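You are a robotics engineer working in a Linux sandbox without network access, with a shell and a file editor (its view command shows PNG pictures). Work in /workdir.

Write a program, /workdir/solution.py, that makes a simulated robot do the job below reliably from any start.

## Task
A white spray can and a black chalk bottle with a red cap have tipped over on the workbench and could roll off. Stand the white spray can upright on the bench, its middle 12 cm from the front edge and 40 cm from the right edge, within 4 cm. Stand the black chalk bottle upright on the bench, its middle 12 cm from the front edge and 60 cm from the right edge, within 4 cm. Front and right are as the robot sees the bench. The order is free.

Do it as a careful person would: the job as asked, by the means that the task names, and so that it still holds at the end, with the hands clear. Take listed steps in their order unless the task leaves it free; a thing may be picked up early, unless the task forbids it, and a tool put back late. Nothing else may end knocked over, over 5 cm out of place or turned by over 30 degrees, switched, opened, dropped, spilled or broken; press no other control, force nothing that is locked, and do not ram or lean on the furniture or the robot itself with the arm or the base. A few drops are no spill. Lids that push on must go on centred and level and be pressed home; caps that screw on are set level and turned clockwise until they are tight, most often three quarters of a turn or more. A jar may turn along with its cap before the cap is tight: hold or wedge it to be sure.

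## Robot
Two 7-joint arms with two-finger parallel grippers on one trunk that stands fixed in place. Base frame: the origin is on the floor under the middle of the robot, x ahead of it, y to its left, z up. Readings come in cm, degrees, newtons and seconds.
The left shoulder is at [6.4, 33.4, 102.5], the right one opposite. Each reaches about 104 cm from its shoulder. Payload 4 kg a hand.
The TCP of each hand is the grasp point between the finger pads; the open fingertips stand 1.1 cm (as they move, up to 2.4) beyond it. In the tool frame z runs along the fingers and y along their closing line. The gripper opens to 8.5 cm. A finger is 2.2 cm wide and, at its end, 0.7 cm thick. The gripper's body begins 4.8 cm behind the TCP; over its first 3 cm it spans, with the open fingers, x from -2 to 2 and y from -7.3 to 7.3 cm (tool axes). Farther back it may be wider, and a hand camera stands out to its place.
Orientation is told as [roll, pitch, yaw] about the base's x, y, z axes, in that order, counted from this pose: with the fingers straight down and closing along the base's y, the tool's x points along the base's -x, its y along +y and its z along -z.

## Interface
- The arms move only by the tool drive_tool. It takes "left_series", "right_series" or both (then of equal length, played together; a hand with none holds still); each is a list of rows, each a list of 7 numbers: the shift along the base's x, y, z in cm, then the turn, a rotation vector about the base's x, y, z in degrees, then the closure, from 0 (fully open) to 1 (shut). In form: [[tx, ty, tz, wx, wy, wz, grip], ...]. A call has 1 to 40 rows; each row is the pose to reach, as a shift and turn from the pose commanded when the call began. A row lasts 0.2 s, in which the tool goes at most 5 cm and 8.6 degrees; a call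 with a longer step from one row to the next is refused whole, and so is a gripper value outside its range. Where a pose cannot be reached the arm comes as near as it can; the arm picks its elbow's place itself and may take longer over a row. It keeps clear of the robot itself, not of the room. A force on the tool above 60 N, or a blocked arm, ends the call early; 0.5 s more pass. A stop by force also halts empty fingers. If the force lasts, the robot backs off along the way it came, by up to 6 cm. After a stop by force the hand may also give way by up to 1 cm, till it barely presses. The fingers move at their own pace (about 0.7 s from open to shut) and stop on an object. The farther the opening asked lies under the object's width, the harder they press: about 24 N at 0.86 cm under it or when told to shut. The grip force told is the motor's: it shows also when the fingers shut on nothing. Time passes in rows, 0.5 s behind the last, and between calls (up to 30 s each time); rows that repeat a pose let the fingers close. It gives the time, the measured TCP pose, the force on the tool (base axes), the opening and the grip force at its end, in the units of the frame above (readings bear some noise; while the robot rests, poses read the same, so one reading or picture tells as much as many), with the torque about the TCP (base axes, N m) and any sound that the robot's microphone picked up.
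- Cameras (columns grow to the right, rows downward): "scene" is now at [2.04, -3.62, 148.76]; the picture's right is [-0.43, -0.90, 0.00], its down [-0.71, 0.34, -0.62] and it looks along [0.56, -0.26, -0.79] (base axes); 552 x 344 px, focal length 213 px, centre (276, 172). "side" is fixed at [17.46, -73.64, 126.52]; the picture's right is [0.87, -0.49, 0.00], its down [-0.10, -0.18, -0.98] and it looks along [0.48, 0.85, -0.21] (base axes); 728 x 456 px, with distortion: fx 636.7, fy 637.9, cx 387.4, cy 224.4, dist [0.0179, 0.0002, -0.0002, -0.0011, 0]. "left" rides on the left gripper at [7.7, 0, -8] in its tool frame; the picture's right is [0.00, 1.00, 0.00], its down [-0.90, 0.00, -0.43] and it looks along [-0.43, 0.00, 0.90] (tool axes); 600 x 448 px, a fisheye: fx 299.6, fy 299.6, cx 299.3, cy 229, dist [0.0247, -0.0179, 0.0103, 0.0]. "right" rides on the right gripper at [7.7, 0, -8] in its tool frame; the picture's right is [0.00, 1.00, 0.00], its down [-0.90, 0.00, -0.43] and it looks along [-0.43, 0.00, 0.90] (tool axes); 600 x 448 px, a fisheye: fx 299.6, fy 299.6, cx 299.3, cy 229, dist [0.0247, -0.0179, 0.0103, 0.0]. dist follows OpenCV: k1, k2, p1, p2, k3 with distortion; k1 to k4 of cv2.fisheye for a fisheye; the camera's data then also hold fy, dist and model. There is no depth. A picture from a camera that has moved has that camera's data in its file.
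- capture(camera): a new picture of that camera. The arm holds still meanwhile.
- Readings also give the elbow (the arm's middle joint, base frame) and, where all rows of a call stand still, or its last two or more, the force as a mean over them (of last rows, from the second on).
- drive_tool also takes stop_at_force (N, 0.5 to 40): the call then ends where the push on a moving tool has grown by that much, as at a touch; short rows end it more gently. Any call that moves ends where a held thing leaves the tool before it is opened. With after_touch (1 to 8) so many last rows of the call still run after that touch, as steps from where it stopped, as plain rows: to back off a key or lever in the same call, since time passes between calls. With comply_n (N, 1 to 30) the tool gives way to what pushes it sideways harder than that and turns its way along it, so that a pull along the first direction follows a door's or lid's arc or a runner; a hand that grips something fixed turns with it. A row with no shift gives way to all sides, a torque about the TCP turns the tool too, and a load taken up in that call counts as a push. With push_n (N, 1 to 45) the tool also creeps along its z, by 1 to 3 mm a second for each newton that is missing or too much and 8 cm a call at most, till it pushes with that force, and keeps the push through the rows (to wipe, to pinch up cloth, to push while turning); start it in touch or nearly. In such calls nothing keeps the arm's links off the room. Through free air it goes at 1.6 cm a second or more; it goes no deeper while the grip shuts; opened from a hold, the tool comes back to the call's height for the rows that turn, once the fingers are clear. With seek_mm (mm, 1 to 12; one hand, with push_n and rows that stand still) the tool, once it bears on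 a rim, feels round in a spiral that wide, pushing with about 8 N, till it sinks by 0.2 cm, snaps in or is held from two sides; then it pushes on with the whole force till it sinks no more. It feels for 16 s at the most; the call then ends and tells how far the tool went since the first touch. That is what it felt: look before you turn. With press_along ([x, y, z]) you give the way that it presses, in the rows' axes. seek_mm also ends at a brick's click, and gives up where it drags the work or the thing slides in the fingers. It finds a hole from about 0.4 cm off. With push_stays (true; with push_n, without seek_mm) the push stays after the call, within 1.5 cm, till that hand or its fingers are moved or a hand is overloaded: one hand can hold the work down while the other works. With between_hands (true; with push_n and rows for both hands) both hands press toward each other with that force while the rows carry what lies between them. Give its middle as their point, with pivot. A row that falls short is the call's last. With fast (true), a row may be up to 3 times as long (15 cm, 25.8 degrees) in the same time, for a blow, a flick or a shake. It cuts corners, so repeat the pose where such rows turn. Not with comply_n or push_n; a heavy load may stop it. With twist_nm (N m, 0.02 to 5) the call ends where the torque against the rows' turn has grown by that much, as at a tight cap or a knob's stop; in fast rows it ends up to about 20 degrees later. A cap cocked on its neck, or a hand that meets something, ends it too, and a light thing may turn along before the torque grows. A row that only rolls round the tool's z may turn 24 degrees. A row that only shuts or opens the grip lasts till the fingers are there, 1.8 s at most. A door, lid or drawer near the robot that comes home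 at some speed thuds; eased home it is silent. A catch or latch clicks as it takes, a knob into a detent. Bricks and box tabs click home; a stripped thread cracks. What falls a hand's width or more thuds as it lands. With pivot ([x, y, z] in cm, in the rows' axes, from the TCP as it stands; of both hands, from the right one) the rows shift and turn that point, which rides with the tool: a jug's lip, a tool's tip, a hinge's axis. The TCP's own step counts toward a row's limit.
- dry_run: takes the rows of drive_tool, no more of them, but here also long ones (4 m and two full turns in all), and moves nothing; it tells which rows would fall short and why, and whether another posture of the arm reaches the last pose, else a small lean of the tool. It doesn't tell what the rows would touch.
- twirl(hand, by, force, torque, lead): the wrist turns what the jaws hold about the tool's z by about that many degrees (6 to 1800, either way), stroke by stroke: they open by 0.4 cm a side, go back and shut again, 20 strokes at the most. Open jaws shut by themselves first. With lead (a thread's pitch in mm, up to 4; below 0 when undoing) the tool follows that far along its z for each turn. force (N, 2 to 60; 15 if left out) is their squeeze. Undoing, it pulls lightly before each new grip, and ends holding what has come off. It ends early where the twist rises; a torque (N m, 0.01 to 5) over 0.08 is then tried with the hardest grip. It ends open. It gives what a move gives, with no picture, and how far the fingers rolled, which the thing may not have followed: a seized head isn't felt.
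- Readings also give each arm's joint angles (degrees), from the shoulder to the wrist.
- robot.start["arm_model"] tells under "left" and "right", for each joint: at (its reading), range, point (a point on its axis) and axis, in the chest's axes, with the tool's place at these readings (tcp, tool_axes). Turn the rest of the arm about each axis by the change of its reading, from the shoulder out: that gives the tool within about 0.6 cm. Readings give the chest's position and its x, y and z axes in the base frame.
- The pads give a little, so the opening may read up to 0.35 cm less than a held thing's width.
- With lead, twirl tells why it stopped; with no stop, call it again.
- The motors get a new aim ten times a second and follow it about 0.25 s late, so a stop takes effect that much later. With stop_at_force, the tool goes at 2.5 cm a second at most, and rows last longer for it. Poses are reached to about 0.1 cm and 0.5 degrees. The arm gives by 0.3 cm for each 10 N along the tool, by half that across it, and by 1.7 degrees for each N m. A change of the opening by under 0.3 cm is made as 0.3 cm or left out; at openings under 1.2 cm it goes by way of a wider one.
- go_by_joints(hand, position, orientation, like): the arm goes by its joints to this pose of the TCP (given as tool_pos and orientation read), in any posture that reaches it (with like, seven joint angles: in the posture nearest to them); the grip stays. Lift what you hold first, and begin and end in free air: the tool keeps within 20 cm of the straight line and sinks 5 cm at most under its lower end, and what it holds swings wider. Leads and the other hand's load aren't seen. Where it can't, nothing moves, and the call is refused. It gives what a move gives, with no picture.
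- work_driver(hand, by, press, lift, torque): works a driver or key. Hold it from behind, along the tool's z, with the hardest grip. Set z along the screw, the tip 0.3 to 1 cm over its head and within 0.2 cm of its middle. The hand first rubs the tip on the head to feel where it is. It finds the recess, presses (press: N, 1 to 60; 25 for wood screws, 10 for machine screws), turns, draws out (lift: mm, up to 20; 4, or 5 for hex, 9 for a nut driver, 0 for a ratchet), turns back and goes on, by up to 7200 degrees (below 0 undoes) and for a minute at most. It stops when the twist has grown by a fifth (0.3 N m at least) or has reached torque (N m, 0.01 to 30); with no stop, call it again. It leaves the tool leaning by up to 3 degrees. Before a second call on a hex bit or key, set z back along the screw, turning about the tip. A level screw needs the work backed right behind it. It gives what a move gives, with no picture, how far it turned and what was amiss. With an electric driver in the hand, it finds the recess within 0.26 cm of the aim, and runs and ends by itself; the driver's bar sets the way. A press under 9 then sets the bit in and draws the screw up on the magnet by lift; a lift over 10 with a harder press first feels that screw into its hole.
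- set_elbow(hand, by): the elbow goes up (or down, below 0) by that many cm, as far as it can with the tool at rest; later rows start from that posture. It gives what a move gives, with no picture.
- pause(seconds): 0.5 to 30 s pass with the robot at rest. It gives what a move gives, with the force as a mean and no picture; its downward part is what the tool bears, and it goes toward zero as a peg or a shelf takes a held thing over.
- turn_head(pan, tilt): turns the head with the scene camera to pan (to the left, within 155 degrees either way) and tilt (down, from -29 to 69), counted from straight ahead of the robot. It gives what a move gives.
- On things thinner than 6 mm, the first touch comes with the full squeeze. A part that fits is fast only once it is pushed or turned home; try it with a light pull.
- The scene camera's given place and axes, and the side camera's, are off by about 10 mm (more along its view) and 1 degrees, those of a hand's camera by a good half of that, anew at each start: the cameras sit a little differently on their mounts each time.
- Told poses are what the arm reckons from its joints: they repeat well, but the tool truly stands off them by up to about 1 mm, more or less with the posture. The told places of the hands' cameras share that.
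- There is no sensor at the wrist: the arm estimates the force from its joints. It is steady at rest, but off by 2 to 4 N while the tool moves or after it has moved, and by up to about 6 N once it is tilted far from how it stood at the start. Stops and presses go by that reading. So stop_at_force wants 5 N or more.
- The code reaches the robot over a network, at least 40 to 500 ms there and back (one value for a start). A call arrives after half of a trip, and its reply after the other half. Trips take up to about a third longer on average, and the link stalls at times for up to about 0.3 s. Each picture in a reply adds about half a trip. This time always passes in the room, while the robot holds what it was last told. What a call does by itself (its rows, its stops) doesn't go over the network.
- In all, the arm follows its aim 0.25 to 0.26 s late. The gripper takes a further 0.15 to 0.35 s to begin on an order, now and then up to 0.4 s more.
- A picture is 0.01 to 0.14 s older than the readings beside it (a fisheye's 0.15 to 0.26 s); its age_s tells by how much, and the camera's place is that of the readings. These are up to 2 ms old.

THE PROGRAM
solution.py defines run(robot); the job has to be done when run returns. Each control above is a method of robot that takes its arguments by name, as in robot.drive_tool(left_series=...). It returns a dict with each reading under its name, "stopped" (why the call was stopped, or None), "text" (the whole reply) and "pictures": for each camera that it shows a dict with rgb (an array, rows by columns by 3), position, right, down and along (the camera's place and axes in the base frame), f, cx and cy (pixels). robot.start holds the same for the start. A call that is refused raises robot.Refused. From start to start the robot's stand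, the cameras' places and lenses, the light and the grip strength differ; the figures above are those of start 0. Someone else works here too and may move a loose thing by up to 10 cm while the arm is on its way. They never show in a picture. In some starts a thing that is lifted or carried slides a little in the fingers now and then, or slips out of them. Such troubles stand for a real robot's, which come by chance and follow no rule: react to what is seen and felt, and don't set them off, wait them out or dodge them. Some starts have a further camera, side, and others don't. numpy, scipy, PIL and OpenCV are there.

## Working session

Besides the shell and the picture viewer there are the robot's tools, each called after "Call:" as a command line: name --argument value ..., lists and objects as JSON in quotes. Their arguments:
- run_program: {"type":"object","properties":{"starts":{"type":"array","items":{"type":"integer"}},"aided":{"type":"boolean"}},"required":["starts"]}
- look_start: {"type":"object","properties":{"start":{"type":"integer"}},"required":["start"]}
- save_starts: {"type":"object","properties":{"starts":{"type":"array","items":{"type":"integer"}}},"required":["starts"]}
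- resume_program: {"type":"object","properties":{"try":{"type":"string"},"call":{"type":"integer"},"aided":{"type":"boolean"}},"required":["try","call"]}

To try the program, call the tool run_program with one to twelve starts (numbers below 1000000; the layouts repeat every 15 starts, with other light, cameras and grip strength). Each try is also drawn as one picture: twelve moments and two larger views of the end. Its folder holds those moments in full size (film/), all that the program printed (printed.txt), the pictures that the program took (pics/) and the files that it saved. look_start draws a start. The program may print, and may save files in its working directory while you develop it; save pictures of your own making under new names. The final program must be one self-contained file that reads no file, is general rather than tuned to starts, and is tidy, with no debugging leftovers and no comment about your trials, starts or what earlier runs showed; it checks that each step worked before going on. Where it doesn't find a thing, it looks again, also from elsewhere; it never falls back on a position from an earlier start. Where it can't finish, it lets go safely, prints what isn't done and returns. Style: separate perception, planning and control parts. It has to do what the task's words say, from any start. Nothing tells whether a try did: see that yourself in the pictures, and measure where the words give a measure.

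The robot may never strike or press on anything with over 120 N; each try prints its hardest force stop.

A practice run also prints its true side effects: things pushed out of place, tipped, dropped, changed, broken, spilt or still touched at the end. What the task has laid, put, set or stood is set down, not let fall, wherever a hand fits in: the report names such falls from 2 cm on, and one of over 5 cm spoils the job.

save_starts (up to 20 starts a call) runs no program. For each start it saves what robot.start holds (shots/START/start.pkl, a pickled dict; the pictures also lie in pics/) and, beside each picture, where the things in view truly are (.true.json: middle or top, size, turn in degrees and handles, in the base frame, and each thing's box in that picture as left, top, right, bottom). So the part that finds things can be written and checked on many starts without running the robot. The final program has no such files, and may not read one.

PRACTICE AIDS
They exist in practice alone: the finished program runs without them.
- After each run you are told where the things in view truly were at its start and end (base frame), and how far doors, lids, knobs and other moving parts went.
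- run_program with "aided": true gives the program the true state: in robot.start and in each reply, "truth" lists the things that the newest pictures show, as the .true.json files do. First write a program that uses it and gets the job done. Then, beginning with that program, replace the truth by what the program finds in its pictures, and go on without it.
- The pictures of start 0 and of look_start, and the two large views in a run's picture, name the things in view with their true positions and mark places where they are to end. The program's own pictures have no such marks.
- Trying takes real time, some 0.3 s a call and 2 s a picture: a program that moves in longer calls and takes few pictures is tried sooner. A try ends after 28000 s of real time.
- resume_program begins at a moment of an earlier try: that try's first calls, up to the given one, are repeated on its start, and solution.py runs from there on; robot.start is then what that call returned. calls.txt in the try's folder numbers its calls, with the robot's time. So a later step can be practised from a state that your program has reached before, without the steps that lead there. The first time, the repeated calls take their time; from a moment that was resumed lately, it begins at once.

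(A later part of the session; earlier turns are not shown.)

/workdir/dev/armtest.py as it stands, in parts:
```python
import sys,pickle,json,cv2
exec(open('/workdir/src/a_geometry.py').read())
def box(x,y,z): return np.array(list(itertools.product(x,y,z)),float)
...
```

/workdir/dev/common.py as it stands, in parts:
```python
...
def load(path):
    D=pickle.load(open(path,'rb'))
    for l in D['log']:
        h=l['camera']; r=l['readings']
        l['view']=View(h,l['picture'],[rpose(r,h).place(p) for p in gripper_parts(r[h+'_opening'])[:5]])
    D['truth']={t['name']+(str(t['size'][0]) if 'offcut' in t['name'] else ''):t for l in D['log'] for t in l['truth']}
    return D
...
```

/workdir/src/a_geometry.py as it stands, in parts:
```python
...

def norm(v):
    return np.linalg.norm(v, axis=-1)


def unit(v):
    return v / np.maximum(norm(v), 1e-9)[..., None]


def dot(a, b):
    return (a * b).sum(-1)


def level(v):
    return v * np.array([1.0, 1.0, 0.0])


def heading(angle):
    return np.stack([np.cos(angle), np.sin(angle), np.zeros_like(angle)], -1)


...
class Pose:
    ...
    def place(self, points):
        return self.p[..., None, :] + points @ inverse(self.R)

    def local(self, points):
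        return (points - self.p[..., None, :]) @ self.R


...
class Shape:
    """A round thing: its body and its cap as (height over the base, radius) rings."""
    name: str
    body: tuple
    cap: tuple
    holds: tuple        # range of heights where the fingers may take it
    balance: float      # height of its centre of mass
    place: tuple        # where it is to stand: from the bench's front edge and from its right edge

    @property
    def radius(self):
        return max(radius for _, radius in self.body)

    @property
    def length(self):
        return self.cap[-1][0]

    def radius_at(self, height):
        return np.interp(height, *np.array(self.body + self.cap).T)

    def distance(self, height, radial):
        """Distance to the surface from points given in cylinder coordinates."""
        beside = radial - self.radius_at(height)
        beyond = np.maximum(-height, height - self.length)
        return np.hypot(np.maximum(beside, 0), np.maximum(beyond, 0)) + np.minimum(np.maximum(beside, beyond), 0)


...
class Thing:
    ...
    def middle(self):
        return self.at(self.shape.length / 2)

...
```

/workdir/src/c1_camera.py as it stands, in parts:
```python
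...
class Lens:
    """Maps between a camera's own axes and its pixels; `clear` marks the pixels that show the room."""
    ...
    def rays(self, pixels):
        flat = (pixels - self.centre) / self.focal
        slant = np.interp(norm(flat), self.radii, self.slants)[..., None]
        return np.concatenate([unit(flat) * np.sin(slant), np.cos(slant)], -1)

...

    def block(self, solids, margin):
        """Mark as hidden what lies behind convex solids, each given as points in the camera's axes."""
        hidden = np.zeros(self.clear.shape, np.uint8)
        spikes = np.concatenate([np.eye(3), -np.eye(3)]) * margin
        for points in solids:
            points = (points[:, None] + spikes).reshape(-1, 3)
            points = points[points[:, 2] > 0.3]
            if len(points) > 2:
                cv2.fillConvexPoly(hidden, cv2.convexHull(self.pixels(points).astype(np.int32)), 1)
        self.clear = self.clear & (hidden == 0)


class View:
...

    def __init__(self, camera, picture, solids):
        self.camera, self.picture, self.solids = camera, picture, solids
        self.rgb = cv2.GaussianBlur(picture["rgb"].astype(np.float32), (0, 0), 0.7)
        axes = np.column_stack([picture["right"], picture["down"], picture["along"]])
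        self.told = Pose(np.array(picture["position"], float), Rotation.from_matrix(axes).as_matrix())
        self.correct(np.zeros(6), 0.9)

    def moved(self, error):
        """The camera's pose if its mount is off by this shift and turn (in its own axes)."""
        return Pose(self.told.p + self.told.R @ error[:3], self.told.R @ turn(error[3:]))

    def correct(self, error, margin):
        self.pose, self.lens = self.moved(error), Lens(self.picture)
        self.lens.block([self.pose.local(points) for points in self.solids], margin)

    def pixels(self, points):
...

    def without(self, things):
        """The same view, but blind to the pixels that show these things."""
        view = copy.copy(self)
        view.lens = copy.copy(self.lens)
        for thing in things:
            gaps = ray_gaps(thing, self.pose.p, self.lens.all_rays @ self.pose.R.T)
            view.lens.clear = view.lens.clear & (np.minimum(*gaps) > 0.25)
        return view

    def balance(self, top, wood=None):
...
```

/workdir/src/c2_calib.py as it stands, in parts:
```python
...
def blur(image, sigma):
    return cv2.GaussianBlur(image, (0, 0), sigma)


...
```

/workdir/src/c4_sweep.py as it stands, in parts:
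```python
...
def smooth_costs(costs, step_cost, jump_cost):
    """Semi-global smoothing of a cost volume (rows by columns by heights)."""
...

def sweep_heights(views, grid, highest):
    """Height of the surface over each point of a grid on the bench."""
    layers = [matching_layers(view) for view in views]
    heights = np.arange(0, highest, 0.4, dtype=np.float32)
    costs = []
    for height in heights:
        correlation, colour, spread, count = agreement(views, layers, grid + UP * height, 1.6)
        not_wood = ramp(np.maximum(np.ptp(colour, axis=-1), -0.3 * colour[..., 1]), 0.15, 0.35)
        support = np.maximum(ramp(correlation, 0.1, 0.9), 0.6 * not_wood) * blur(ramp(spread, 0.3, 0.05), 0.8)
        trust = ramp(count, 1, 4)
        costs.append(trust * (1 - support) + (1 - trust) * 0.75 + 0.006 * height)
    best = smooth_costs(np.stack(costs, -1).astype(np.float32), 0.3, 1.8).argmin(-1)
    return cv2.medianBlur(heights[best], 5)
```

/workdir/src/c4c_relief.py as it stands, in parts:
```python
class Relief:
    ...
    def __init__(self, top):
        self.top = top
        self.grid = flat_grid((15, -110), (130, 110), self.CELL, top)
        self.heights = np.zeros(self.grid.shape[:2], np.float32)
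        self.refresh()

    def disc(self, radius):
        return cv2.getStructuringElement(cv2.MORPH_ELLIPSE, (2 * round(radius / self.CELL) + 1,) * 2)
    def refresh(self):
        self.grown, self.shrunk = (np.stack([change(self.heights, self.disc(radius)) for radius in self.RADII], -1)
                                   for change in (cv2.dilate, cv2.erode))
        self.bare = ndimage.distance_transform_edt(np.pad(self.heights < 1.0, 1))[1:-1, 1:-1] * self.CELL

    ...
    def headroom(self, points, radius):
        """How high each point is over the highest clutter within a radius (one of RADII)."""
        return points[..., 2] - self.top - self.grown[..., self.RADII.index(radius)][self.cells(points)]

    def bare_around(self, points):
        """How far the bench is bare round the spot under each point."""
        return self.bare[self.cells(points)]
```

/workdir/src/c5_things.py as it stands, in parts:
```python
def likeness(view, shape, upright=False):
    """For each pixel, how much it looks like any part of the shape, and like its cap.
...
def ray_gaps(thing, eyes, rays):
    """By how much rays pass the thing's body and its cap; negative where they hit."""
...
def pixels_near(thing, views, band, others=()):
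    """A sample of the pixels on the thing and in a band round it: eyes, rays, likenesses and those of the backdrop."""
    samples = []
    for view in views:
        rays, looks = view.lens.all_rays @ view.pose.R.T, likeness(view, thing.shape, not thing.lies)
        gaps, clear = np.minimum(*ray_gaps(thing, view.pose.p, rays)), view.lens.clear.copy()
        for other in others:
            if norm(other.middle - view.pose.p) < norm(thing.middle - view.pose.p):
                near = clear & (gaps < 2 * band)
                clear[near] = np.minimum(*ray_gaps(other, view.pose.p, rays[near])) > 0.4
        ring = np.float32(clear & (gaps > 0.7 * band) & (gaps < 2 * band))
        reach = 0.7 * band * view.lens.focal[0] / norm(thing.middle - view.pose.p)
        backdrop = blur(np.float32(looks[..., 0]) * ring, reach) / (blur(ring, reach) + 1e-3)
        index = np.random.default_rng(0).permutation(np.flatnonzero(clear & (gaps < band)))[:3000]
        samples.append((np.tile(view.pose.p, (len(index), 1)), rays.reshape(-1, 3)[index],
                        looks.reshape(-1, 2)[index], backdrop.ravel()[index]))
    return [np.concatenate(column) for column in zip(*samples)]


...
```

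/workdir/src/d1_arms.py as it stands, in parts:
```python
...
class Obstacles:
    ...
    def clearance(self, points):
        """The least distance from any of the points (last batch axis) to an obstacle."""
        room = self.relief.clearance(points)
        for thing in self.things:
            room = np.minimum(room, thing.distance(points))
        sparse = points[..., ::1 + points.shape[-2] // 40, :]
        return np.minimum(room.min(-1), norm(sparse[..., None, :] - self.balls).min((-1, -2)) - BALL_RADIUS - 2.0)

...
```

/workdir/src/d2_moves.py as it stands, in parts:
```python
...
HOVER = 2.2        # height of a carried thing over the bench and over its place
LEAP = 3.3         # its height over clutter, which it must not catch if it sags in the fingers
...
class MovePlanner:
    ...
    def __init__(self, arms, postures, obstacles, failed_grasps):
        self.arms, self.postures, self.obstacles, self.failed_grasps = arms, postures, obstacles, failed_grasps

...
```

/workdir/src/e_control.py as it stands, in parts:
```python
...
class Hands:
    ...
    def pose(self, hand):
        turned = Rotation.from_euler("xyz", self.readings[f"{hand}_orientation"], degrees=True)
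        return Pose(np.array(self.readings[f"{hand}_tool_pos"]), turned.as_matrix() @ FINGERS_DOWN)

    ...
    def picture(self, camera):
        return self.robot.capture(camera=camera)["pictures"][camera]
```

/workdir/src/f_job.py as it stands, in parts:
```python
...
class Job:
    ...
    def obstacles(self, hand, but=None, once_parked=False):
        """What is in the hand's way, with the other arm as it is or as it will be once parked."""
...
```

```bash
cd /workdir && cat src/d1_arms.py src/d2_moves.py
```

```text
# ======================================================================================
# Planning
# ======================================================================================

class Arm:
    """Kinematics of one arm for batches of joint angles."""
    LEVER = 30.0    # a miss by this length weighs as much as one by a radian
    BENT = np.array([0.0, 0.5, 0.0, 1.0, 0.0, 1.2, 0.0])

    def __init__(self, start, hand):
        model = start["arm_model"][hand]
        chest = Pose(np.array(start["chest position"]), np.array(start["chest axes"]).T)
        self.rest = np.radians(model["at"])
        self.low, self.high = np.radians(model["range"]).T
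        self.points = chest.place(np.array(model["point"]))
        self.hinges = unit(np.array(model["axis"]) @ chest.R.T)
        tool_axes = np.array(model["tool_axes"]) @ chest.R.T
        self.tool = Pose(chest.place(np.array([model["tcp"]]))[0], frame(tool_axes[2], tool_axes[0]))
        self.shoulder = self.points[1]
        self.reach = norm(self.points[3] - self.points[1]) + norm(self.points[5] - self.points[3])
        self.wrist_length = norm(self.tool.p - self.points[5])

    def forward(self, q):
        """The tool's pose, and a point and the axis of each joint."""
        rotation, shift = np.broadcast_to(np.eye(3), (len(q), 3, 3)), np.zeros((len(q), 3))
        points, hinges = [], []
        for point, hinge, angle in zip(self.points, self.hinges, (q - self.rest).T):
            points.append(rotation @ point + shift)
            hinges.append(rotation @ hinge)
            rotation = rotation @ turn(hinge * angle[:, None])
            shift = points[-1] - rotation @ point
        return Pose(rotation @ self.tool.p + shift, rotation @ self.tool.R), np.stack(points, 1), np.stack(hinges, 1)

    def solve(self, q, goal, steps, ease=0.0):
        """Joint angles for the goals by the least change from q, as the robot picks them; and the miss.

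        With ease, the elbow also rises and the joints leave their ends.
        """
        for step in range(steps + 1):
            tool, points, hinges = self.forward(q)
            miss = np.concatenate([(goal.p - tool.p) / self.LEVER, turn_vector(goal.R @ inverse(tool.R))], -1)
            if step == steps:
                return q, norm(miss) * self.LEVER
            jacobian = np.concatenate([np.cross(hinges, tool.p[:, None] - points) / self.LEVER, hinges], -1)
            drift = 0.15 * (np.exp((self.low - q) / 0.2) - np.exp((q - self.high) / 0.2))
            drift[:, :3] += 0.003 * np.cross(hinges[:, :3], points[:, 3:4] - points[:, :3])[..., 2]
            rest = miss - apply(inverse(jacobian), ease * drift)
            gram = inverse(jacobian) @ jacobian + 1e-3 * np.eye(6)
            change = ease * drift + (jacobian @ np.linalg.solve(gram, rest[..., None]))[..., 0]
            change *= np.minimum(1.0, 0.5 / np.maximum(np.abs(change).max(-1, keepdims=True), 1e-9))
            q = np.clip(q + change, self.low, self.high)

    def slack(self, q, miss):
        """The least angle that a joint has left; negative where the pose is missed."""
        return np.where(miss < 0.5, np.minimum(q - self.low, self.high - q).min(-1), -1.0)

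    def spare_reach(self, poses):
        return self.reach - norm(poses.backed(self.wrist_length).p - self.shoulder)

    def outward(self, points):
        return unit(level(points - self.shoulder))

    def leaning(self, points, lean, twist):
        """Tool poses that lean away from the shoulder; with no twist the camera is on the far side."""
        outward, lean = self.outward(points), np.asarray(lean)[..., None]
        along = outward * np.sin(lean) - UP * np.cos(lean)
        return Pose(points, turn(along * np.asarray(twist)[..., None]) @ frame(along, outward + UP * lean))

    def posture(self, goals):
        """Elbow-up joint angles for each goal, and their slack."""
        q = np.tile(self.BENT, (len(goals), 1))
        q[:, 0] = swing(self.outward(self.forward(q[:1])[0].p), self.outward(goals.p))[:, 2] * self.hinges[0, 2]
        q, miss = self.solve(q, goals, 20, ease=1.0)
        return q, self.slack(q, miss)

    def follow(self, q, paths):
        """Joint angles along each path (paths by steps), and the least slack on each."""
        q = np.broadcast_to(q, (len(paths), 7))
        postures, slacks = [], []
        for step in range(paths.p.shape[1]):
            q, miss = self.solve(q, paths[:, step], 4)
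            postures.append(q)
            slacks.append(self.slack(q, miss))
        return np.stack(postures, 1), np.stack(slacks, 1)

    def links(self, q):
        """Centres of balls of BALL_RADIUS that cover the arm from its upper half to the flange."""
        points = self.forward(q.reshape(-1, 7))[1]
        spans = [(1, 3, (0.5, 0.75)), (3, 5, (0, 0.25, 0.5, 0.75)), (5, 6, (0, 0.4, 0.7))]
        balls = [points[:, a] + (points[:, b] - points[:, a]) * share for a, b, shares in spans for share in shares]
        return np.stack(balls, 1).reshape(q.shape[:-1] + (len(balls), 3))


class Obstacles:
    """What a hand has to keep clear of: the bench with its clutter, round things and the other arm."""

    def __init__(self, relief, things, balls):
        self.relief, self.things, self.balls = relief, things, balls

    def including(self, thing):
        return Obstacles(self.relief, self.things + [thing], self.balls)

    def clearance(self, points):
        """The least distance from any of the points (last batch axis) to an obstacle."""
        room = self.relief.clearance(points)
        for thing in self.things:
            room = np.minimum(room, thing.distance(points))
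        sparse = points[..., ::1 + points.shape[-2] // 40, :]
        return np.minimum(room.min(-1), norm(sparse[..., None, :] - self.balls).min((-1, -2)) - BALL_RADIUS - 2.0)

    def arm_clearance(self, arm, q, poses):
        hand = self.clearance(poses.place(np.concatenate(gripper_parts(FULL_OPENING))))
        return np.minimum(hand, self.clearance(arm.links(q)) - BALL_RADIUS)


def varied(cost, traits, count):
    """Indices of cheap candidates, best first; each one taken makes those with traits near to its own cost more."""
    cost, chosen = np.array(cost), []
    while len(chosen) < count and np.isfinite(cost).any():
        chosen.append(np.argmin(cost))
        cost += 0.6 * ramp(norm(traits - traits[chosen[-1]]), 1.0, 0.0)
        cost[chosen[-1]] = np.inf
    return np.array(chosen, int)


def wanted_clearance(room, path, margin):
    """The margin to keep along paths; it grows from what there is at their two ends."""
    from_start = room[:, :1] + 0.3 * norm(path.p - path.p[:, :1])
    from_end = room[:, -1:] + 0.3 * norm(path.p - path.p[:, -1:])
    return np.minimum(margin, np.minimum(from_start, from_end) - 0.3)


def curved_paths(arm, start, goal, winding, rise, pull, lean):
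    """Paths between poses, and their twists about the tool. Midway they bulge up, in and lean outward."""
    share = np.linspace(0, 1, 25)
    progress = (1 - np.cos(np.pi * ramp(share, 0.12, 0.88)))[:, None] / 2
    bump = np.minimum(1, 4 * np.minimum(share, 1 - share))[:, None]
    tip = swing(start.R[:, 2], goal.R[:, 2])
    twist = turn_vector((turn(tip) @ start.R).T @ goal.R)[2] + 2 * np.pi * winding
    line = start.p + (goal.p - start.p) * progress
    outward = arm.outward(line)
    axes = (turn(np.cross(outward, UP) * bump * lean[:, None, None]) @ turn(tip * progress)
            @ start.R @ turn(UP * progress * twist[:, None, None]))
    return Pose(line + bump * (rise[:, None, None] * UP - pull[:, None, None] * outward), axes), twist


def plan_route(arm, q, goal, obstacles):
    """A path for the empty hand through free air, from posture q to the goal; or None."""
    winding, rise, pull, lean = combinations((0, -1, 1), (0, 8, 16, 26), (0, 10), (0, 0.35))
    paths, twist = curved_paths(arm, arm.forward(q[None])[0][0], goal, winding, rise, pull, lean)
    postures, slack = arm.follow(q, paths)
    room = obstacles.arm_clearance(arm, postures, paths)
    fine = (room >= wanted_clearance(room, paths, 4.0)).all(1) & (slack[:, 3:].min(1) > 0.03)
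    cost = rise + pull + 15 * lean + 10 * np.abs(twist) - 60 * np.minimum(slack[:, 3:].min(1), 0.25)
    return paths[np.argmin(np.where(fine, cost, np.inf))] if fine.any() else None


def is_workable(arm, q, path, obstacles):
    """Whether the arm, from posture q, follows the path off its joints' ends and with its links clear."""
    postures, slack = arm.follow(q, path[None])
    return slack.min() > 0.05 and obstacles.clearance(arm.links(postures)).min() > BALL_RADIUS + 2.0


def plan_viewpoints(arm, lens, mount, target, extent, obstacles, count):
    """Tool poses from which the hand's camera sees a patch round the target from well spread places."""
    azimuth, spread, lean, twist = combinations(np.arange(12) * np.pi / 6, (4, 11, 18), (0.15, 0.4, 0.65, 0.9),
                                                (-1.5, -0.8, 0, 0.8, 1.5))
    eye = target + heading(azimuth) * spread[:, None] + UP * (22 + 0.4 * extent)
    axes = arm.leaning(eye, lean, twist).R
    poses = Pose(eye - apply(axes, mount.p), axes)
    patch = target + np.concatenate([heading(np.arange(10) * np.pi / 5) * extent * part for part in (0.2, 0.6, 1.0)])
    seen = lens.sees(Pose(eye, axes @ mount.R).local(patch)).mean(-1)
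    q, slack = arm.posture(poses)
    fine = (slack > 0.15) & (arm.spare_reach(poses) > 1.5) & (seen > 0.6)
    fine[fine] = obstacles.arm_clearance(arm, q[fine], poses[fine]) > 5.0
    poses, eye, merit = poses[fine], eye[fine], (25 * seen - np.abs(twist))[fine]
    chosen, apart = [], -0.3 * norm(level(eye - target))
    for _ in range(min(count, len(poses))):
        chosen.append(np.argmax(merit + np.minimum(apart, 13.0)))
        apart = norm(eye[:, None] - eye[chosen]).min(1)
    return [poses[index] for index in chosen]


def plan_watchpoints(arm, mount, thing, holder, obstacles):
    """Tool poses, best first, from which the camera looks down past the side of the other hand at what it holds."""
    azimuth, elevation, distance, roll = combinations(np.arange(24) * np.pi / 12, (0.6, 0.75, 0.9, 1.05), (31, 39),
                                                      np.arange(8) * np.pi / 4)
    back = heading(azimuth) * np.cos(elevation)[:, None] + UP * np.sin(elevation)[:, None]
    axes = frame(-back, UP) @ turn(UP * roll[:, None]) @ mount.R.T
    eye = thing.middle + back * distance[:, None]
    poses = Pose(eye - apply(axes, mount.p), axes)
    q, slack = arm.posture(poses)
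    sight = thing.middle + back[:, None] * np.linspace(15, 39, 7)[:, None]
    blocked = norm(sight[:, :, None] - obstacles.balls).min((1, 2)) < BALL_RADIUS + 3.0
    fine = (slack > 0.15) & (arm.spare_reach(poses) > 1.5) & ~blocked
    fine[fine] = obstacles.arm_clearance(arm, q[fine], poses[fine]) > 5.5
    top = thing.skin()[:, 2].max()
    backdrop = (top - obstacles.relief.top) * norm(level(eye - thing.middle)) / (eye[:, 2] - top)
    merit = (np.abs(back @ holder.R[:, 1]) + 1.2 * np.minimum(back @ holder.R[:, 2], 0)
             - 0.4 * np.maximum(back[:, 0], 0) - 0.012 * backdrop - 0.008 * distance
             - 0.03 * np.abs(q[:, 6]) - 0.3 * shortfall(slack, 0.5))
    chosen = []
    while fine.any() and len(chosen) < 6:
        chosen.append(np.argmax(np.where(fine, merit, -np.inf)))
        fine &= norm(eye - eye[chosen[-1]]) > 10.0
    return [poses[index] for index in chosen]


APPROACH = 10.0    # length of the hand's straight way to a thing and away from it
HOVER = 2.2        # height of a carried thing over the bench and over its place
LEAP = 3.3         # its height over clutter, which it must not catch if it sags in the fingers
LIFT = 3.0         # how far a thing is raised, at the least, before it is carried off
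EASY = 7.5         # a move that costs less is taken without looking for a way round


@dataclass
class Grasps(Batch):
    pose: Pose
    q: np.ndarray
    opening: np.ndarray
    cost: np.ndarray


@dataclass
class Move:
    """How one hand takes a thing and brings it over its target."""
    hand: str
    opening: float
    grasp: Pose
    carry: Pose
    target: Thing
    cost: float
    route: Pose = None    # the empty hand's way to the grasp

    def rehearsal(self):
        """The hand's whole path: to the thing, to the target and away again."""
        place = self.carry[-1].shifted(-UP * HOVER)
        return chain(*([self.route[2::2]] if self.route else []), self.carry, place, drawn_back(place))


def cheapest_first(moves):
    return sorted(moves, key=lambda move: move.cost)


def drawn_back(poses):
    """Where the hand comes from to reach these poses, and goes to from them: back along its fingers, never down."""
    return poses.shifted(np.maximum(-APPROACH * poses.R[..., 2], (-np.inf, -np.inf, 0.0)))


def comfort_cost(arm, poses, slack):
    return 3 * shortfall(arm.spare_reach(poses), 4.0) + 3 * shortfall(slack, 0.35)


def arm_cost(arm, obstacles, poses):
    """Postures for working at these poses, and the cost of how near the arm gets to its limits and to obstacles."""
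    q, slack = arm.posture(poses)
    back, miss = arm.solve(q, drawn_back(poses), 6)
    slack = np.minimum(slack, arm.slack(back, miss))
    room = obstacles.clearance(np.concatenate([arm.links(q), arm.links(back)], 1)) - BALL_RADIUS
    return q, np.where((slack > 0.1) & (room > 2.5), comfort_cost(arm, poses, slack) + 3 * shortfall(room, 5.0), np.inf)


def hand_cost(obstacles, poses, width, opening):
    """Cost of how near the hand gets to obstacles as it comes to these poses and works its fingers there."""
    shut, wide = gripper_parts(width), gripper_parts(opening)
    fingers = np.concatenate(shut[:2] + [part - UP * back for part in wide[:2] for back in (0, 1.5)])
    fingers = np.maximum(poses.place(fingers), (-np.inf, -np.inf, obstacles.relief.top + 1.3))
    body = np.concatenate([pose.place(np.concatenate(wide[2:])) for pose in (poses, drawn_back(poses))], 1)
    lowest = poses.place(np.concatenate(shut))[..., 2].min(-1) - obstacles.relief.top
    finger_room, body_room = obstacles.clearance(fingers), obstacles.clearance(body)
    cost = 5 * shortfall(finger_room, 0.9) + 5 * shortfall(body_room, 3.2) + 2 * shortfall(lowest, 0.8)
    return np.where((lowest > 0.25) & (finger_room > -0.7) & (body_room > 0.3), cost, np.inf)


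def plan_grasps(arm, thing, obstacles, failed):
    """A varied choice of grasps across the thing's body. Deep ones near its centre of mass cost least."""
    shape, width = thing.shape, 2 * thing.shape.radius
    rolls = np.radians(np.arange(-21, 22, 7) if thing.lies else np.arange(0, 360, 20))
    roll, slant, side, height, stand_off = combinations(
        rolls, np.radians(np.arange(-45, 53, 7.5)), (1, -1), np.linspace(*shape.holds, 5), np.arange(-0.5, 1.2, 0.4))
    radial = heading(roll) @ frame(thing.axis, UP if thing.lies else heading(0.0)).T
    along = -radial * np.cos(slant)[:, None] - thing.axis * np.sin(slant)[:, None]
    poses = Pose(thing.at(height) + radial * stand_off[:, None], frame(along, side[:, None] * thing.axis))
    cost = 4 * shortfall(fingertip(width) - stand_off, 2.6) + 30 * ((height - shape.balance) / shape.length) ** 2
    for pose in failed:
        cost += 4 * ramp(norm(poses.p - pose.p) + 5 * norm(along - pose.R[:, 2]), 3.0, 0.5)

    keep = arm.spare_reach(poses) > 0.7
    keep[keep] = thing.distance(poses[keep].place(np.concatenate(gripper_parts(width)[4:]))).min(-1) > 0.35
    poses, cost = poses[keep], cost[keep]
    openings = width + np.array([1.1, 2.2])
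    by_opening = np.stack([hand_cost(obstacles, poses, width, opening) for opening in openings]) + [[0.6], [0.0]]
    keep = np.isfinite(by_opening.min(0))
    q, strain = arm_cost(arm, obstacles, poses[keep])
    grasps = Grasps(poses[keep], q, openings[by_opening.argmin(0)][keep], (cost + by_opening.min(0))[keep] + strain)
    return grasps[varied(grasps.cost, 3 * grasps.pose.R.reshape(-1, 9), 120)]


def placing_poses(grasp, thing, target):
    """Tool poses (spins by grasps) that bring the held thing to the target, spun about its own axis."""
    held = Pose(thing.base, frame(thing.axis, -grasp.R[..., 2]))
    if target.lies:
        spins, zero = np.radians([-10, 0, 10]), UP
    else:
        spins, zero = np.radians(np.arange(0, 360, 15)), turn(swing(thing.axis, target.axis)) @ held.R[0, :, 0]
    rotation = (frame(target.axis, zero) @ turn(UP * spins[:, None]))[:, None] @ inverse(held.R)
    return Pose(target.base + apply(rotation, grasp.p - thing.base), rotation @ grasp.R)


def carry_paths(start, end, winding, shift_end, yaw_start, tip_start):
    """Paths that keep the fingers' closing line level; the last three say when each part of the motion is made."""
    share = np.linspace(0, 1, 25)
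    first, last = (Rotation.from_matrix(pose.R).as_euler("ZXY").T[..., None] for pose in (start, end))
    change = (last - first + np.pi) % (2 * np.pi) - np.pi
    shifted, tipped = ramp(share, 0, shift_end[:, None]), ramp(share, tip_start[:, None], 1)
    yaw = first[0] + (change[0] + 2 * np.pi * winding[:, None]) * ramp(share - yaw_start[:, None], 0, 0.65)
    roll = first[1] * ramp(shifted, 0.5, 0.1) + last[1] * ramp(share, 0.75, 1)
    axes = turn(yaw[..., None] * UP) @ turn(roll[..., None] * (1, 0, 0))
    axes = axes @ turn((first[2] + change[2] * tipped)[..., None] * (0, 1, 0))
    return Pose(start.p[:, None] + (end.p - start.p)[:, None] * np.stack([shifted, shifted, tipped], -1), axes)


def raised_over(relief, paths, load, held):
    """The paths, raised where the load (points in the tool's frame) or the held thing would pass too low."""
    underside = held.carried_by(paths).underside()
    lack = np.concatenate([HOVER - relief.headroom(paths.place(load[:, None]), 2.0),
                           LEAP * (relief.bare_around(underside) < 1.0) - relief.headroom(underside, 1.0)], -1)
    step = np.arange(lack.shape[1])
    rise = (np.maximum(lack.max(-1), 0)[:, None] - 0.12 * (step[:, None] - step) ** 2).max(-1)
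    return paths.shifted(UP * rise[..., None])


def fall_risk(relief, paths, held):
    """How much harm a slip could do along each path: by time, height, clutter below, and a slanting or poor grip."""
    shape, things = held.shape, held.carried_by(paths)
    topples = ramp(things.tilt, 0.1, 0.5)
    fallen = Thing(shape, things.base, unit(level(things.axis)) * topples[..., None])
    cluttered = ramp(relief.bare_around(fallen.underside()).min(-1), 2.5, 1.5)
    height = things.at(shape.balance)[..., 2] - relief.top - shape.radius
    off_centre, _, stand_off = np.moveaxis(held.at(shape.balance), -1, 0)
    looseness = 0.8 + 1.3 * shortfall(fingertip(2 * shape.radius) - stand_off, 2.4) + 0.2 * np.abs(off_centre)
    harm = looseness * (1 + height / 4) * (cluttered + topples * (0.2 + 3 * np.abs(paths.R[..., 2, 1])))
    return (harm[:, 1:] * path_lengths(paths, (3.0, 0.13))).sum(1)


def legs(relief, carry, held):
    """A carry that crosses clutter, cut where the grip is worth a look: after the lift and after each crossing."""
    over = relief.bare_around(held.carried_by(carry).underside()).min(-1) < 2.0
    left = path_lengths(carry, (3.0, 0.13))[::-1].cumsum()[::-1]
    crossed = [step for step in range(5, len(left)) if over[step - 2:step].all() and not over[step] and left[step] > 3]
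    cuts = [0] + [2] * bool(over[3:].any()) + crossed + [len(left)]
    return [carry[first + 1:last + 1] for first, last in zip(cuts, cuts[1:])]


def plan_carries(hand, arm, grasps, thing, targets, obstacles, lift):
    """Moves that lift the thing from one of the grasps and carry it over one of the targets (pose, cost)."""
    width = 2 * thing.shape.radius
    if not len(grasps.cost) or not targets:
        return []
    options = [placing_poses(grasps.pose, thing, target) for target, _ in targets]
    places = chain(*options)
    goal = np.concatenate([np.full(option.p.size // 3, number) for number, option in enumerate(options)])
    grip = np.arange(len(places)) % len(grasps.cost)
    keep = arm.spare_reach(places.shifted(UP * HOVER)) > 1.0
    places, goal, grip = places[keep], goal[keep], grip[keep]
    cost = (grasps.cost[grip] + np.array([extra for _, extra in targets])[goal] + arm_cost(arm, obstacles, places)[1]
            + hand_cost(obstacles, places, width, width + 2.2))
    turned = turn_vector(places.R @ inverse(grasps.pose.R[grip]))
    chosen = varied(cost + 0.7 * norm(turned), 2 * places.R.reshape(-1, 9), 30)
    if not len(chosen):
        return []

    pick, slanted, winding, *timing = combinations(chosen, {0, lift > 0}, (0, -1, 1), (0.5, 1), (0, 0.35), (0, 0.45))
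    pick = pick.astype(int)
    start, end = grasps.pose[grip[pick]], places[pick].shifted(UP * HOVER)
    lifted = start.shifted(lift * (UP - 0.7 * slanted[:, None] * level(start.R[..., 2])))
    paths = carry_paths(lifted, end, winding, *timing)
    keep = (path_lengths(paths, (np.inf, 1.0)).sum(1) < 5.0) & (arm.spare_reach(paths).min(1) > 0.5)
    pick, start, lifted, end, paths = pick[keep], start[keep], lifted[keep], end[keep], paths[keep]
    if not len(pick):
        return []

    hand_points = np.tile(np.concatenate(gripper_parts(width)), (len(pick), 1, 1))
    load = np.concatenate([start.local(thing.skin(8)), hand_points], 1)
    held = thing.seen_from(start[:, None])
    paths = raised_over(obstacles.relief, paths, load, held)
    postures, slack = arm.follow(grasps.q[grip[pick]], paths)
    room = np.minimum(obstacles.clearance(paths.place(load[:, None])),
                      obstacles.clearance(arm.links(postures)) - BALL_RADIUS - 1.5).min(1)
    total = (cost[pick] + 0.1 * norm(level(lifted.p - start.p)) + 4 * shortfall(room, 2.0)
             + comfort_cost(arm, paths, slack).max(1) + 0.04 * fall_risk(obstacles.relief, paths, held))
    total[(slack.min(1) < 0.06) | (room < 1.0)] = np.inf
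    return [Move(hand, grasps.opening[grip[pick[i]]], start[i], chain(start[i], lifted[i], paths[i], end[i]),
                 targets[goal[pick[i]]][0], total[i]) for i in varied(total, 2 * end.R.reshape(-1, 9), 12)]


def standing_targets(goal, obstacles):
    """The goal, or a spot within its tolerance that keeps clear of clutter, with its cost; none if a thing is there."""
    shifts = np.concatenate([heading(np.arange(12) * np.pi / 6) * distance for distance in (0.0, 1.2, 2.4)])
    cost = shortfall(obstacles.relief.bare_around(goal.base + shifts), goal.shape.radius + 1.0) + 0.02 * norm(shifts)
    for other in obstacles.things:
        cost[other.distance(goal.skin() + shifts[:, None]).min(-1) < 1.0] = np.inf
    return [(replace(goal, base=goal.base + shifts[cost.argmin()]), 0.0)] if np.isfinite(cost).any() else []


def lying_targets(goal, corner, obstacles):
    """Clear poses near the goal in which to lay a thing down for a new grasp, with their costs.

    A thing that could roll off the front edge costs more.
    """
    shape, near = goal.shape, goal.base
    middles = flat_grid(near - 24, near + 25, 2.0, near[2] + shape.radius).reshape(-1, 3)
    middles = middles[(corner.local(middles)[:, :2] > shape.length / 4 + 8).all(1)]
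    targets = []
    for angle in np.arange(12) * np.pi / 6:
        axis = corner.R @ heading(angle)
        spots = Thing(shape, middles - axis * shape.length / 2, axis)
        room = np.min([obstacles.relief.bare_around(spots.underside())]
                      + [0.5 * other.distance(spots.underside()) for other in obstacles.things], (0, 2)) - shape.radius
        rolling = 1.5 * np.sin(angle) ** 2 * ramp(corner.local(middles)[:, 0], 28, 12)
        cost = np.where(room > 0.5, rolling + 2 * shortfall(room, 4.0) + 0.08 * norm(level(middles - near)), np.inf)
        if np.isfinite(cost).any():
            targets.append((Thing(shape, spots.base[cost.argmin()], axis), rolling[cost.argmin()]))
    return targets


class MovePlanner:
    """Plans how to bring a thing to its goal; postures and obstacles are given for each hand."""

    def __init__(self, arms, postures, obstacles, failed_grasps):
        self.arms, self.postures, self.obstacles, self.failed_grasps = arms, postures, obstacles, failed_grasps

    def grasps(self, thing):
        return {hand: plan_grasps(self.arms[hand], thing, self.obstacles[hand], self.failed_grasps) for hand in HANDS}

    def carries(self, thing, grasps, targets):
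        return cheapest_first(move for hand in HANDS for move in plan_carries(
            hand, self.arms[hand], grasps[hand], thing, targets, self.obstacles[hand], LIFT))

    def routed(self, moves, thing):
        """Yield those moves, with a route added, that the arm can get to and carry out."""
        for move in moves:
            arm, q, obstacles = self.arms[move.hand], self.postures[move.hand], self.obstacles[move.hand]
            move = replace(move, route=plan_route(arm, q, drawn_back(move.grasp), obstacles.including(thing)))
            if move.route and is_workable(arm, q, move.rehearsal(), obstacles):
                yield move

    def moves(self, thing, goal, corner):
        """Yield moves to try in turn: straight to the goal, or first to a pose from which that is easier."""
        upright, grasps = standing_targets(goal, self.obstacles["left"]), self.grasps(thing)
        direct = self.carries(thing, grasps, upright)
        yield from self.routed([move for move in direct if move.cost < EASY], thing)
        moves = [move for move in direct if move.cost >= EASY]
        detours = [self.carries(thing, grasps, [(target, cost)])[:4]
                   for target, cost in lying_targets(goal, corner, self.obstacles["left"])
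                   if target.offset_from(thing) > 4.0]
        for first in sorted(filter(None, detours), key=lambda options: options[0].cost):
            if len(moves) >= 8 and first[0].cost + 2.0 > min(move.cost for move in moves):
                break
            laid = first[0].target
            onward = next(self.routed(self.carries(laid, self.grasps(laid), upright)[:6], laid), None)
            0 and note('   detour', laid.middle.round(), laid.axis.round(1), round(first[0].cost, 1), onward and describe(onward, laid)[:45]) #DEBUG
            if onward:
                moves += [replace(move, cost=move.cost + 1.0 + onward.cost) for move in first]
        yield from self.routed(cheapest_first(moves), thing)
```

```bash
cd /workdir && cp -r src keep/src_020 && python - <<'EOF'
import re
def sub(path, old, new):
    s=open(path).read(); assert s.count(old)==1,(path,old,s.count(old)); open(path,'w').write(s.replace(old,new))

# cheaper vector helpers
sub('src/a_geometry.py','''def norm(v):
    return np.linalg.norm(v, axis=-1)


def unit(v):
    return v / np.maximum(norm(v), 1e-9)[..., None]


def dot(a, b):
    return (a * b).sum(-1)
''','''def dot(a, b):
    return np.einsum("...i,...i->...", a, b)


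def norm(v):
    return np.sqrt(dot(v, v))


def unit(v):
    return v / np.maximum(norm(v), 1e-9)[..., None]
''')

# one lens for all views of a camera
sub('src/c1_camera.py','''    def block(self, solids, margin):
        """Mark as hidden what lies behind convex solids, each given as points in the camera's axes."""
''','''    def blind_to(self, hidden):
        lens = copy.copy(self)
        lens.clear = self.clear & ~hidden
        return lens

    def behind(self, solids, margin):
        """The pixels that convex solids hide, each given as points in the camera's axes."""
''')
sub('src/c1_camera.py','''        self.clear = self.clear & (hidden == 0)
''','''        return hidden > 0
''')
sub('src/c1_camera.py','''    def __init__(self, camera, picture, solids):
        self.camera, self.picture, self.solids = camera, picture, solids
        self.rgb = cv2.GaussianBlur(picture["rgb"].astype(np.float32), (0, 0), 0.7)
''','''    def __init__(self, camera, lens, picture, solids):
        self.camera, self.open_lens, self.picture, self.solids = camera, lens, picture, solids
''')
sub('src/c1_camera.py','''    def moved(self, error):
''','''    @property
    def rgb(self):
        return blur(self.picture["rgb"].astype(np.float32), 0.7)

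    def moved(self, error):
''')
sub('src/c1_camera.py','''        self.pose, self.lens = self.moved(error), Lens(self.picture)
        self.lens.block([self.pose.local(points) for points in self.solids], margin)
''','''        self.pose = self.moved(error)
        hidden = self.open_lens.behind([self.pose.local(points) for points in self.solids], margin)
        self.lens = self.open_lens.blind_to(hidden)
''')
sub('src/c1_camera.py','''    def without(self, things):
        """The same view, but blind to the pixels that show these things."""
        view = copy.copy(self)
        view.lens = copy.copy(self.lens)
        for thing in things:
            gaps = ray_gaps(thing, self.pose.p, self.lens.all_rays @ self.pose.R.T)
            view.lens.clear = view.lens.clear & (np.minimum(*gaps) > 0.25)
        return view
''','''    def gaps(self, thing, limit):
        """By how much each pixel's ray passes the thing; infinite for rays that are sure to pass it by the limit."""
        towards = self.pose.local(thing.middle[None])[0]
        size = np.hypot(thing.shape.length / 2 + limit, thing.shape.radius + limit)
        least = np.sqrt(towards @ towards - size ** 2) if norm(towards) > size else -np.inf
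        near = dot(self.lens.all_rays, np.float32(towards)) > least
        gaps = np.full(near.shape, np.inf)
        gaps[near] = np.minimum(*ray_gaps(thing, self.pose.p, self.lens.all_rays[near] @ self.pose.R.T))
        return gaps

    def without(self, things):
        """The same view, but blind to the pixels that show these things."""
        view = copy.copy(self)
        for thing in things:
            view.lens = view.lens.blind_to(self.gaps(thing, 0.25) < 0.25)
        return view
''')
sub('src/c5_things.py','''        rays, looks = view.lens.all_rays @ view.pose.R.T, likeness(view, thing.shape, not thing.lies)
        gaps, clear = np.minimum(*ray_gaps(thing, view.pose.p, rays)), view.lens.clear.copy()
        for other in others:
            if norm(other.middle - view.pose.p) < norm(thing.middle - view.pose.p):
                near = clear & (gaps < 2 * band)
                clear[near] = np.minimum(*ray_gaps(other, view.pose.p, rays[near])) > 0.4
''','''        looks, gaps, clear = likeness(view, thing.shape, not thing.lies), view.gaps(thing, 2 * band), view.lens.clear
        for other in others:
            if norm(other.middle - view.pose.p) < norm(thing.middle - view.pose.p):
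                clear = clear & (view.gaps(other, 0.4) > 0.4)
''')
sub('src/c5_things.py','''        samples.append((np.tile(view.pose.p, (len(index), 1)), rays.reshape(-1, 3)[index],
                        looks.reshape(-1, 2)[index], backdrop.ravel()[index]))
''','''        rays = view.lens.all_rays.reshape(-1, 3)[index] @ view.pose.R.T
        samples.append((np.tile(view.pose.p, (len(index), 1)), rays, looks.reshape(-1, 2)[index],
                        backdrop.ravel()[index]))
''')

# cost volume filled in place
sub('src/c4_sweep.py','''    costs = []
    for height in heights:
''','''    costs = np.empty(grid.shape[:2] + heights.shape, np.float32)
    for index, height in enumerate(heights):
''')
sub('src/c4_sweep.py','''        costs.append(trust * (1 - support) + (1 - trust) * 0.75 + 0.006 * height)
    best = smooth_costs(np.stack(costs, -1).astype(np.float32), 0.3, 1.8).argmin(-1)
    return cv2.medianBlur(heights[best], 5)
''','''        costs[..., index] = trust * (1 - support) + (1 - trust) * 0.75 + 0.006 * height
    return costs, heights


def sweep_heights(views, grid, highest):
    """Height of the surface over each point of a grid on the bench."""
    costs, heights = sweep_costs(views, grid, highest)
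    return cv2.medianBlur(heights[smooth_costs(costs, 0.3, 1.8).argmin(-1)], 5)
''')
sub('src/c4_sweep.py','''def sweep_heights(views, grid, highest):
    """Height of the surface over each point of a grid on the bench."""
    layers =''','''def sweep_costs(views, grid, highest):
    """How badly a surface at each height over each point of the grid fits the views; and those heights."""
    layers =''')

# a flat relief needs no stored maps
sub('src/c4c_relief.py','''        self.heights = np.zeros(self.grid.shape[:2], np.float32)
        self.refresh()
''','''        self.heights = np.zeros(self.grid.shape[:2], np.float32)
        self.grown = self.shrunk = np.broadcast_to(np.float32(0), self.heights.shape + (len(self.RADII),))
        self.bare = np.broadcast_to(np.inf, self.heights.shape)
''')

# big batches in parts
sub('src/d1_arms.py','''        room = self.relief.clearance(points)
''','''        if points.ndim > 2 and len(points) > 1 and points.size > 200_000:
            return np.concatenate([self.clearance(half) for half in np.array_split(points, 2)])
        room = self.relief.clearance(points)
''')
sub('src/d2_moves.py','''    lack = np.concatenate([HOVER - relief.headroom(paths.place(load[:, None]), 2.0),
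                           LEAP * (relief.bare_around(underside) < 1.0) - relief.headroom(underside, 1.0)], -1)
    step = np.arange(lack.shape[1])
    rise = (np.maximum(lack.max(-1), 0)[:, None] - 0.12 * (step[:, None] - step) ** 2).max(-1)
''','''    lack = np.maximum([HOVER - relief.headroom(path.place(points), 2.0).min(-1) for path, points in zip(paths, load)],
                      (LEAP * (relief.bare_around(underside) < 1.0) - relief.headroom(underside, 1.0)).max(-1))
    step = np.arange(lack.shape[1])
    rise = (np.maximum(lack, 0)[:, None] - 0.12 * (step[:, None] - step) ** 2).max(-1)
''')
sub('src/d2_moves.py','''    room = np.minimum(obstacles.clearance(paths.place(load[:, None])),
''','''    room = np.minimum([obstacles.clearance(path.place(points)) for path, points in zip(paths, load)],
''')
EOF
sed -n 1,16p src/f_job.py; sed -n 88,104p src/f_job.py; grep -n "self.cameras\|\.bare\b" src/*.py; grep -n "norm(\|dot(" src/*.py | grep -E "norm\((\[|\()|dot\((\[|\()"
```

```text
# ======================================================================================
# The job
# ======================================================================================

class Job:
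    # Where the left hand looks from, the right one mirrored: x, y, height over the shoulder, lean, twist.
    OVERVIEW = ((42, 30, 22.5, 0.5, 0.0), (48, 12, 20.5, 0.35, -0.9), (60, 22, 20.5, 0.55, 0.6),
                (54, 48, 20.5, 0.35, -0.6), (38, 50, 20.5, 0.6, 0.5))
    FARTHER = ((62, 4, 24.0, 0.8, 0.0), (70, 25, 24.0, 0.9, -0.5), (64, 50, 24.0, 0.9, 0.5), (45, 68, 24.0, 0.6, 0.0))
    PARKED = OVERVIEW[-1]

    def __init__(self, robot):
        self.hands = Hands(robot)
        self.arms = {hand: Arm(robot.start, hand) for hand in HANDS}

    # ---- looking

    def view(self, hand):
        """A new picture from the hand's camera."""
        def parts(of):
            return [self.hands.pose(of).place(part) for part in gripper_parts(self.hands.opening(of))]

        solids = parts(hand)[:5] + (parts(self.holder) if self.holder == OTHER[hand] else [])
        pose, view = self.hands.pose(hand), View(hand, self.hands.picture(hand), solids)
        record(self, view) #DEBUG
        if hand not in self.cameras:
            self.cameras[hand] = view.lens, Pose(pose.local(view.pose.p[None])[0], pose.R.T @ view.pose.R)
        return self.scene.adopt(view) if self.scene else view

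    def overview(self, stations):
        return [self.view(hand) for hand in HANDS for station in stations
src/c4c_relief.py:13:        self.bare = np.broadcast_to(np.inf, self.heights.shape)
src/c4c_relief.py:21:        self.bare = ndimage.distance_transform_edt(np.pad(self.heights < 1.0, 1))[1:-1, 1:-1] * self.CELL
src/c4c_relief.py:66:        return self.bare[self.cells(points)]
src/f_job.py:19:        self.cameras = {}           # each hand's lens and its place on the hand
src/f_job.py:99:        if hand not in self.cameras:
src/f_job.py:100:            self.cameras[hand] = view.lens, Pose(pose.local(view.pose.p[None])[0], pose.R.T @ view.pose.R)
src/f_job.py:131:        poses = plan_viewpoints(self.arms[hand], *self.cameras[hand], target, extent, obstacles, count)
src/f_job.py:167:        points = plan_watchpoints(self.arms[watcher], self.cameras[watcher][1], expected, pose, self.obstacles(watcher))
src/c4b_edges.py:36:        steps = norm((np.diff(colours, axis=1) * seen.all(1)[:, None, :, None]).sum((0, 2)))
```

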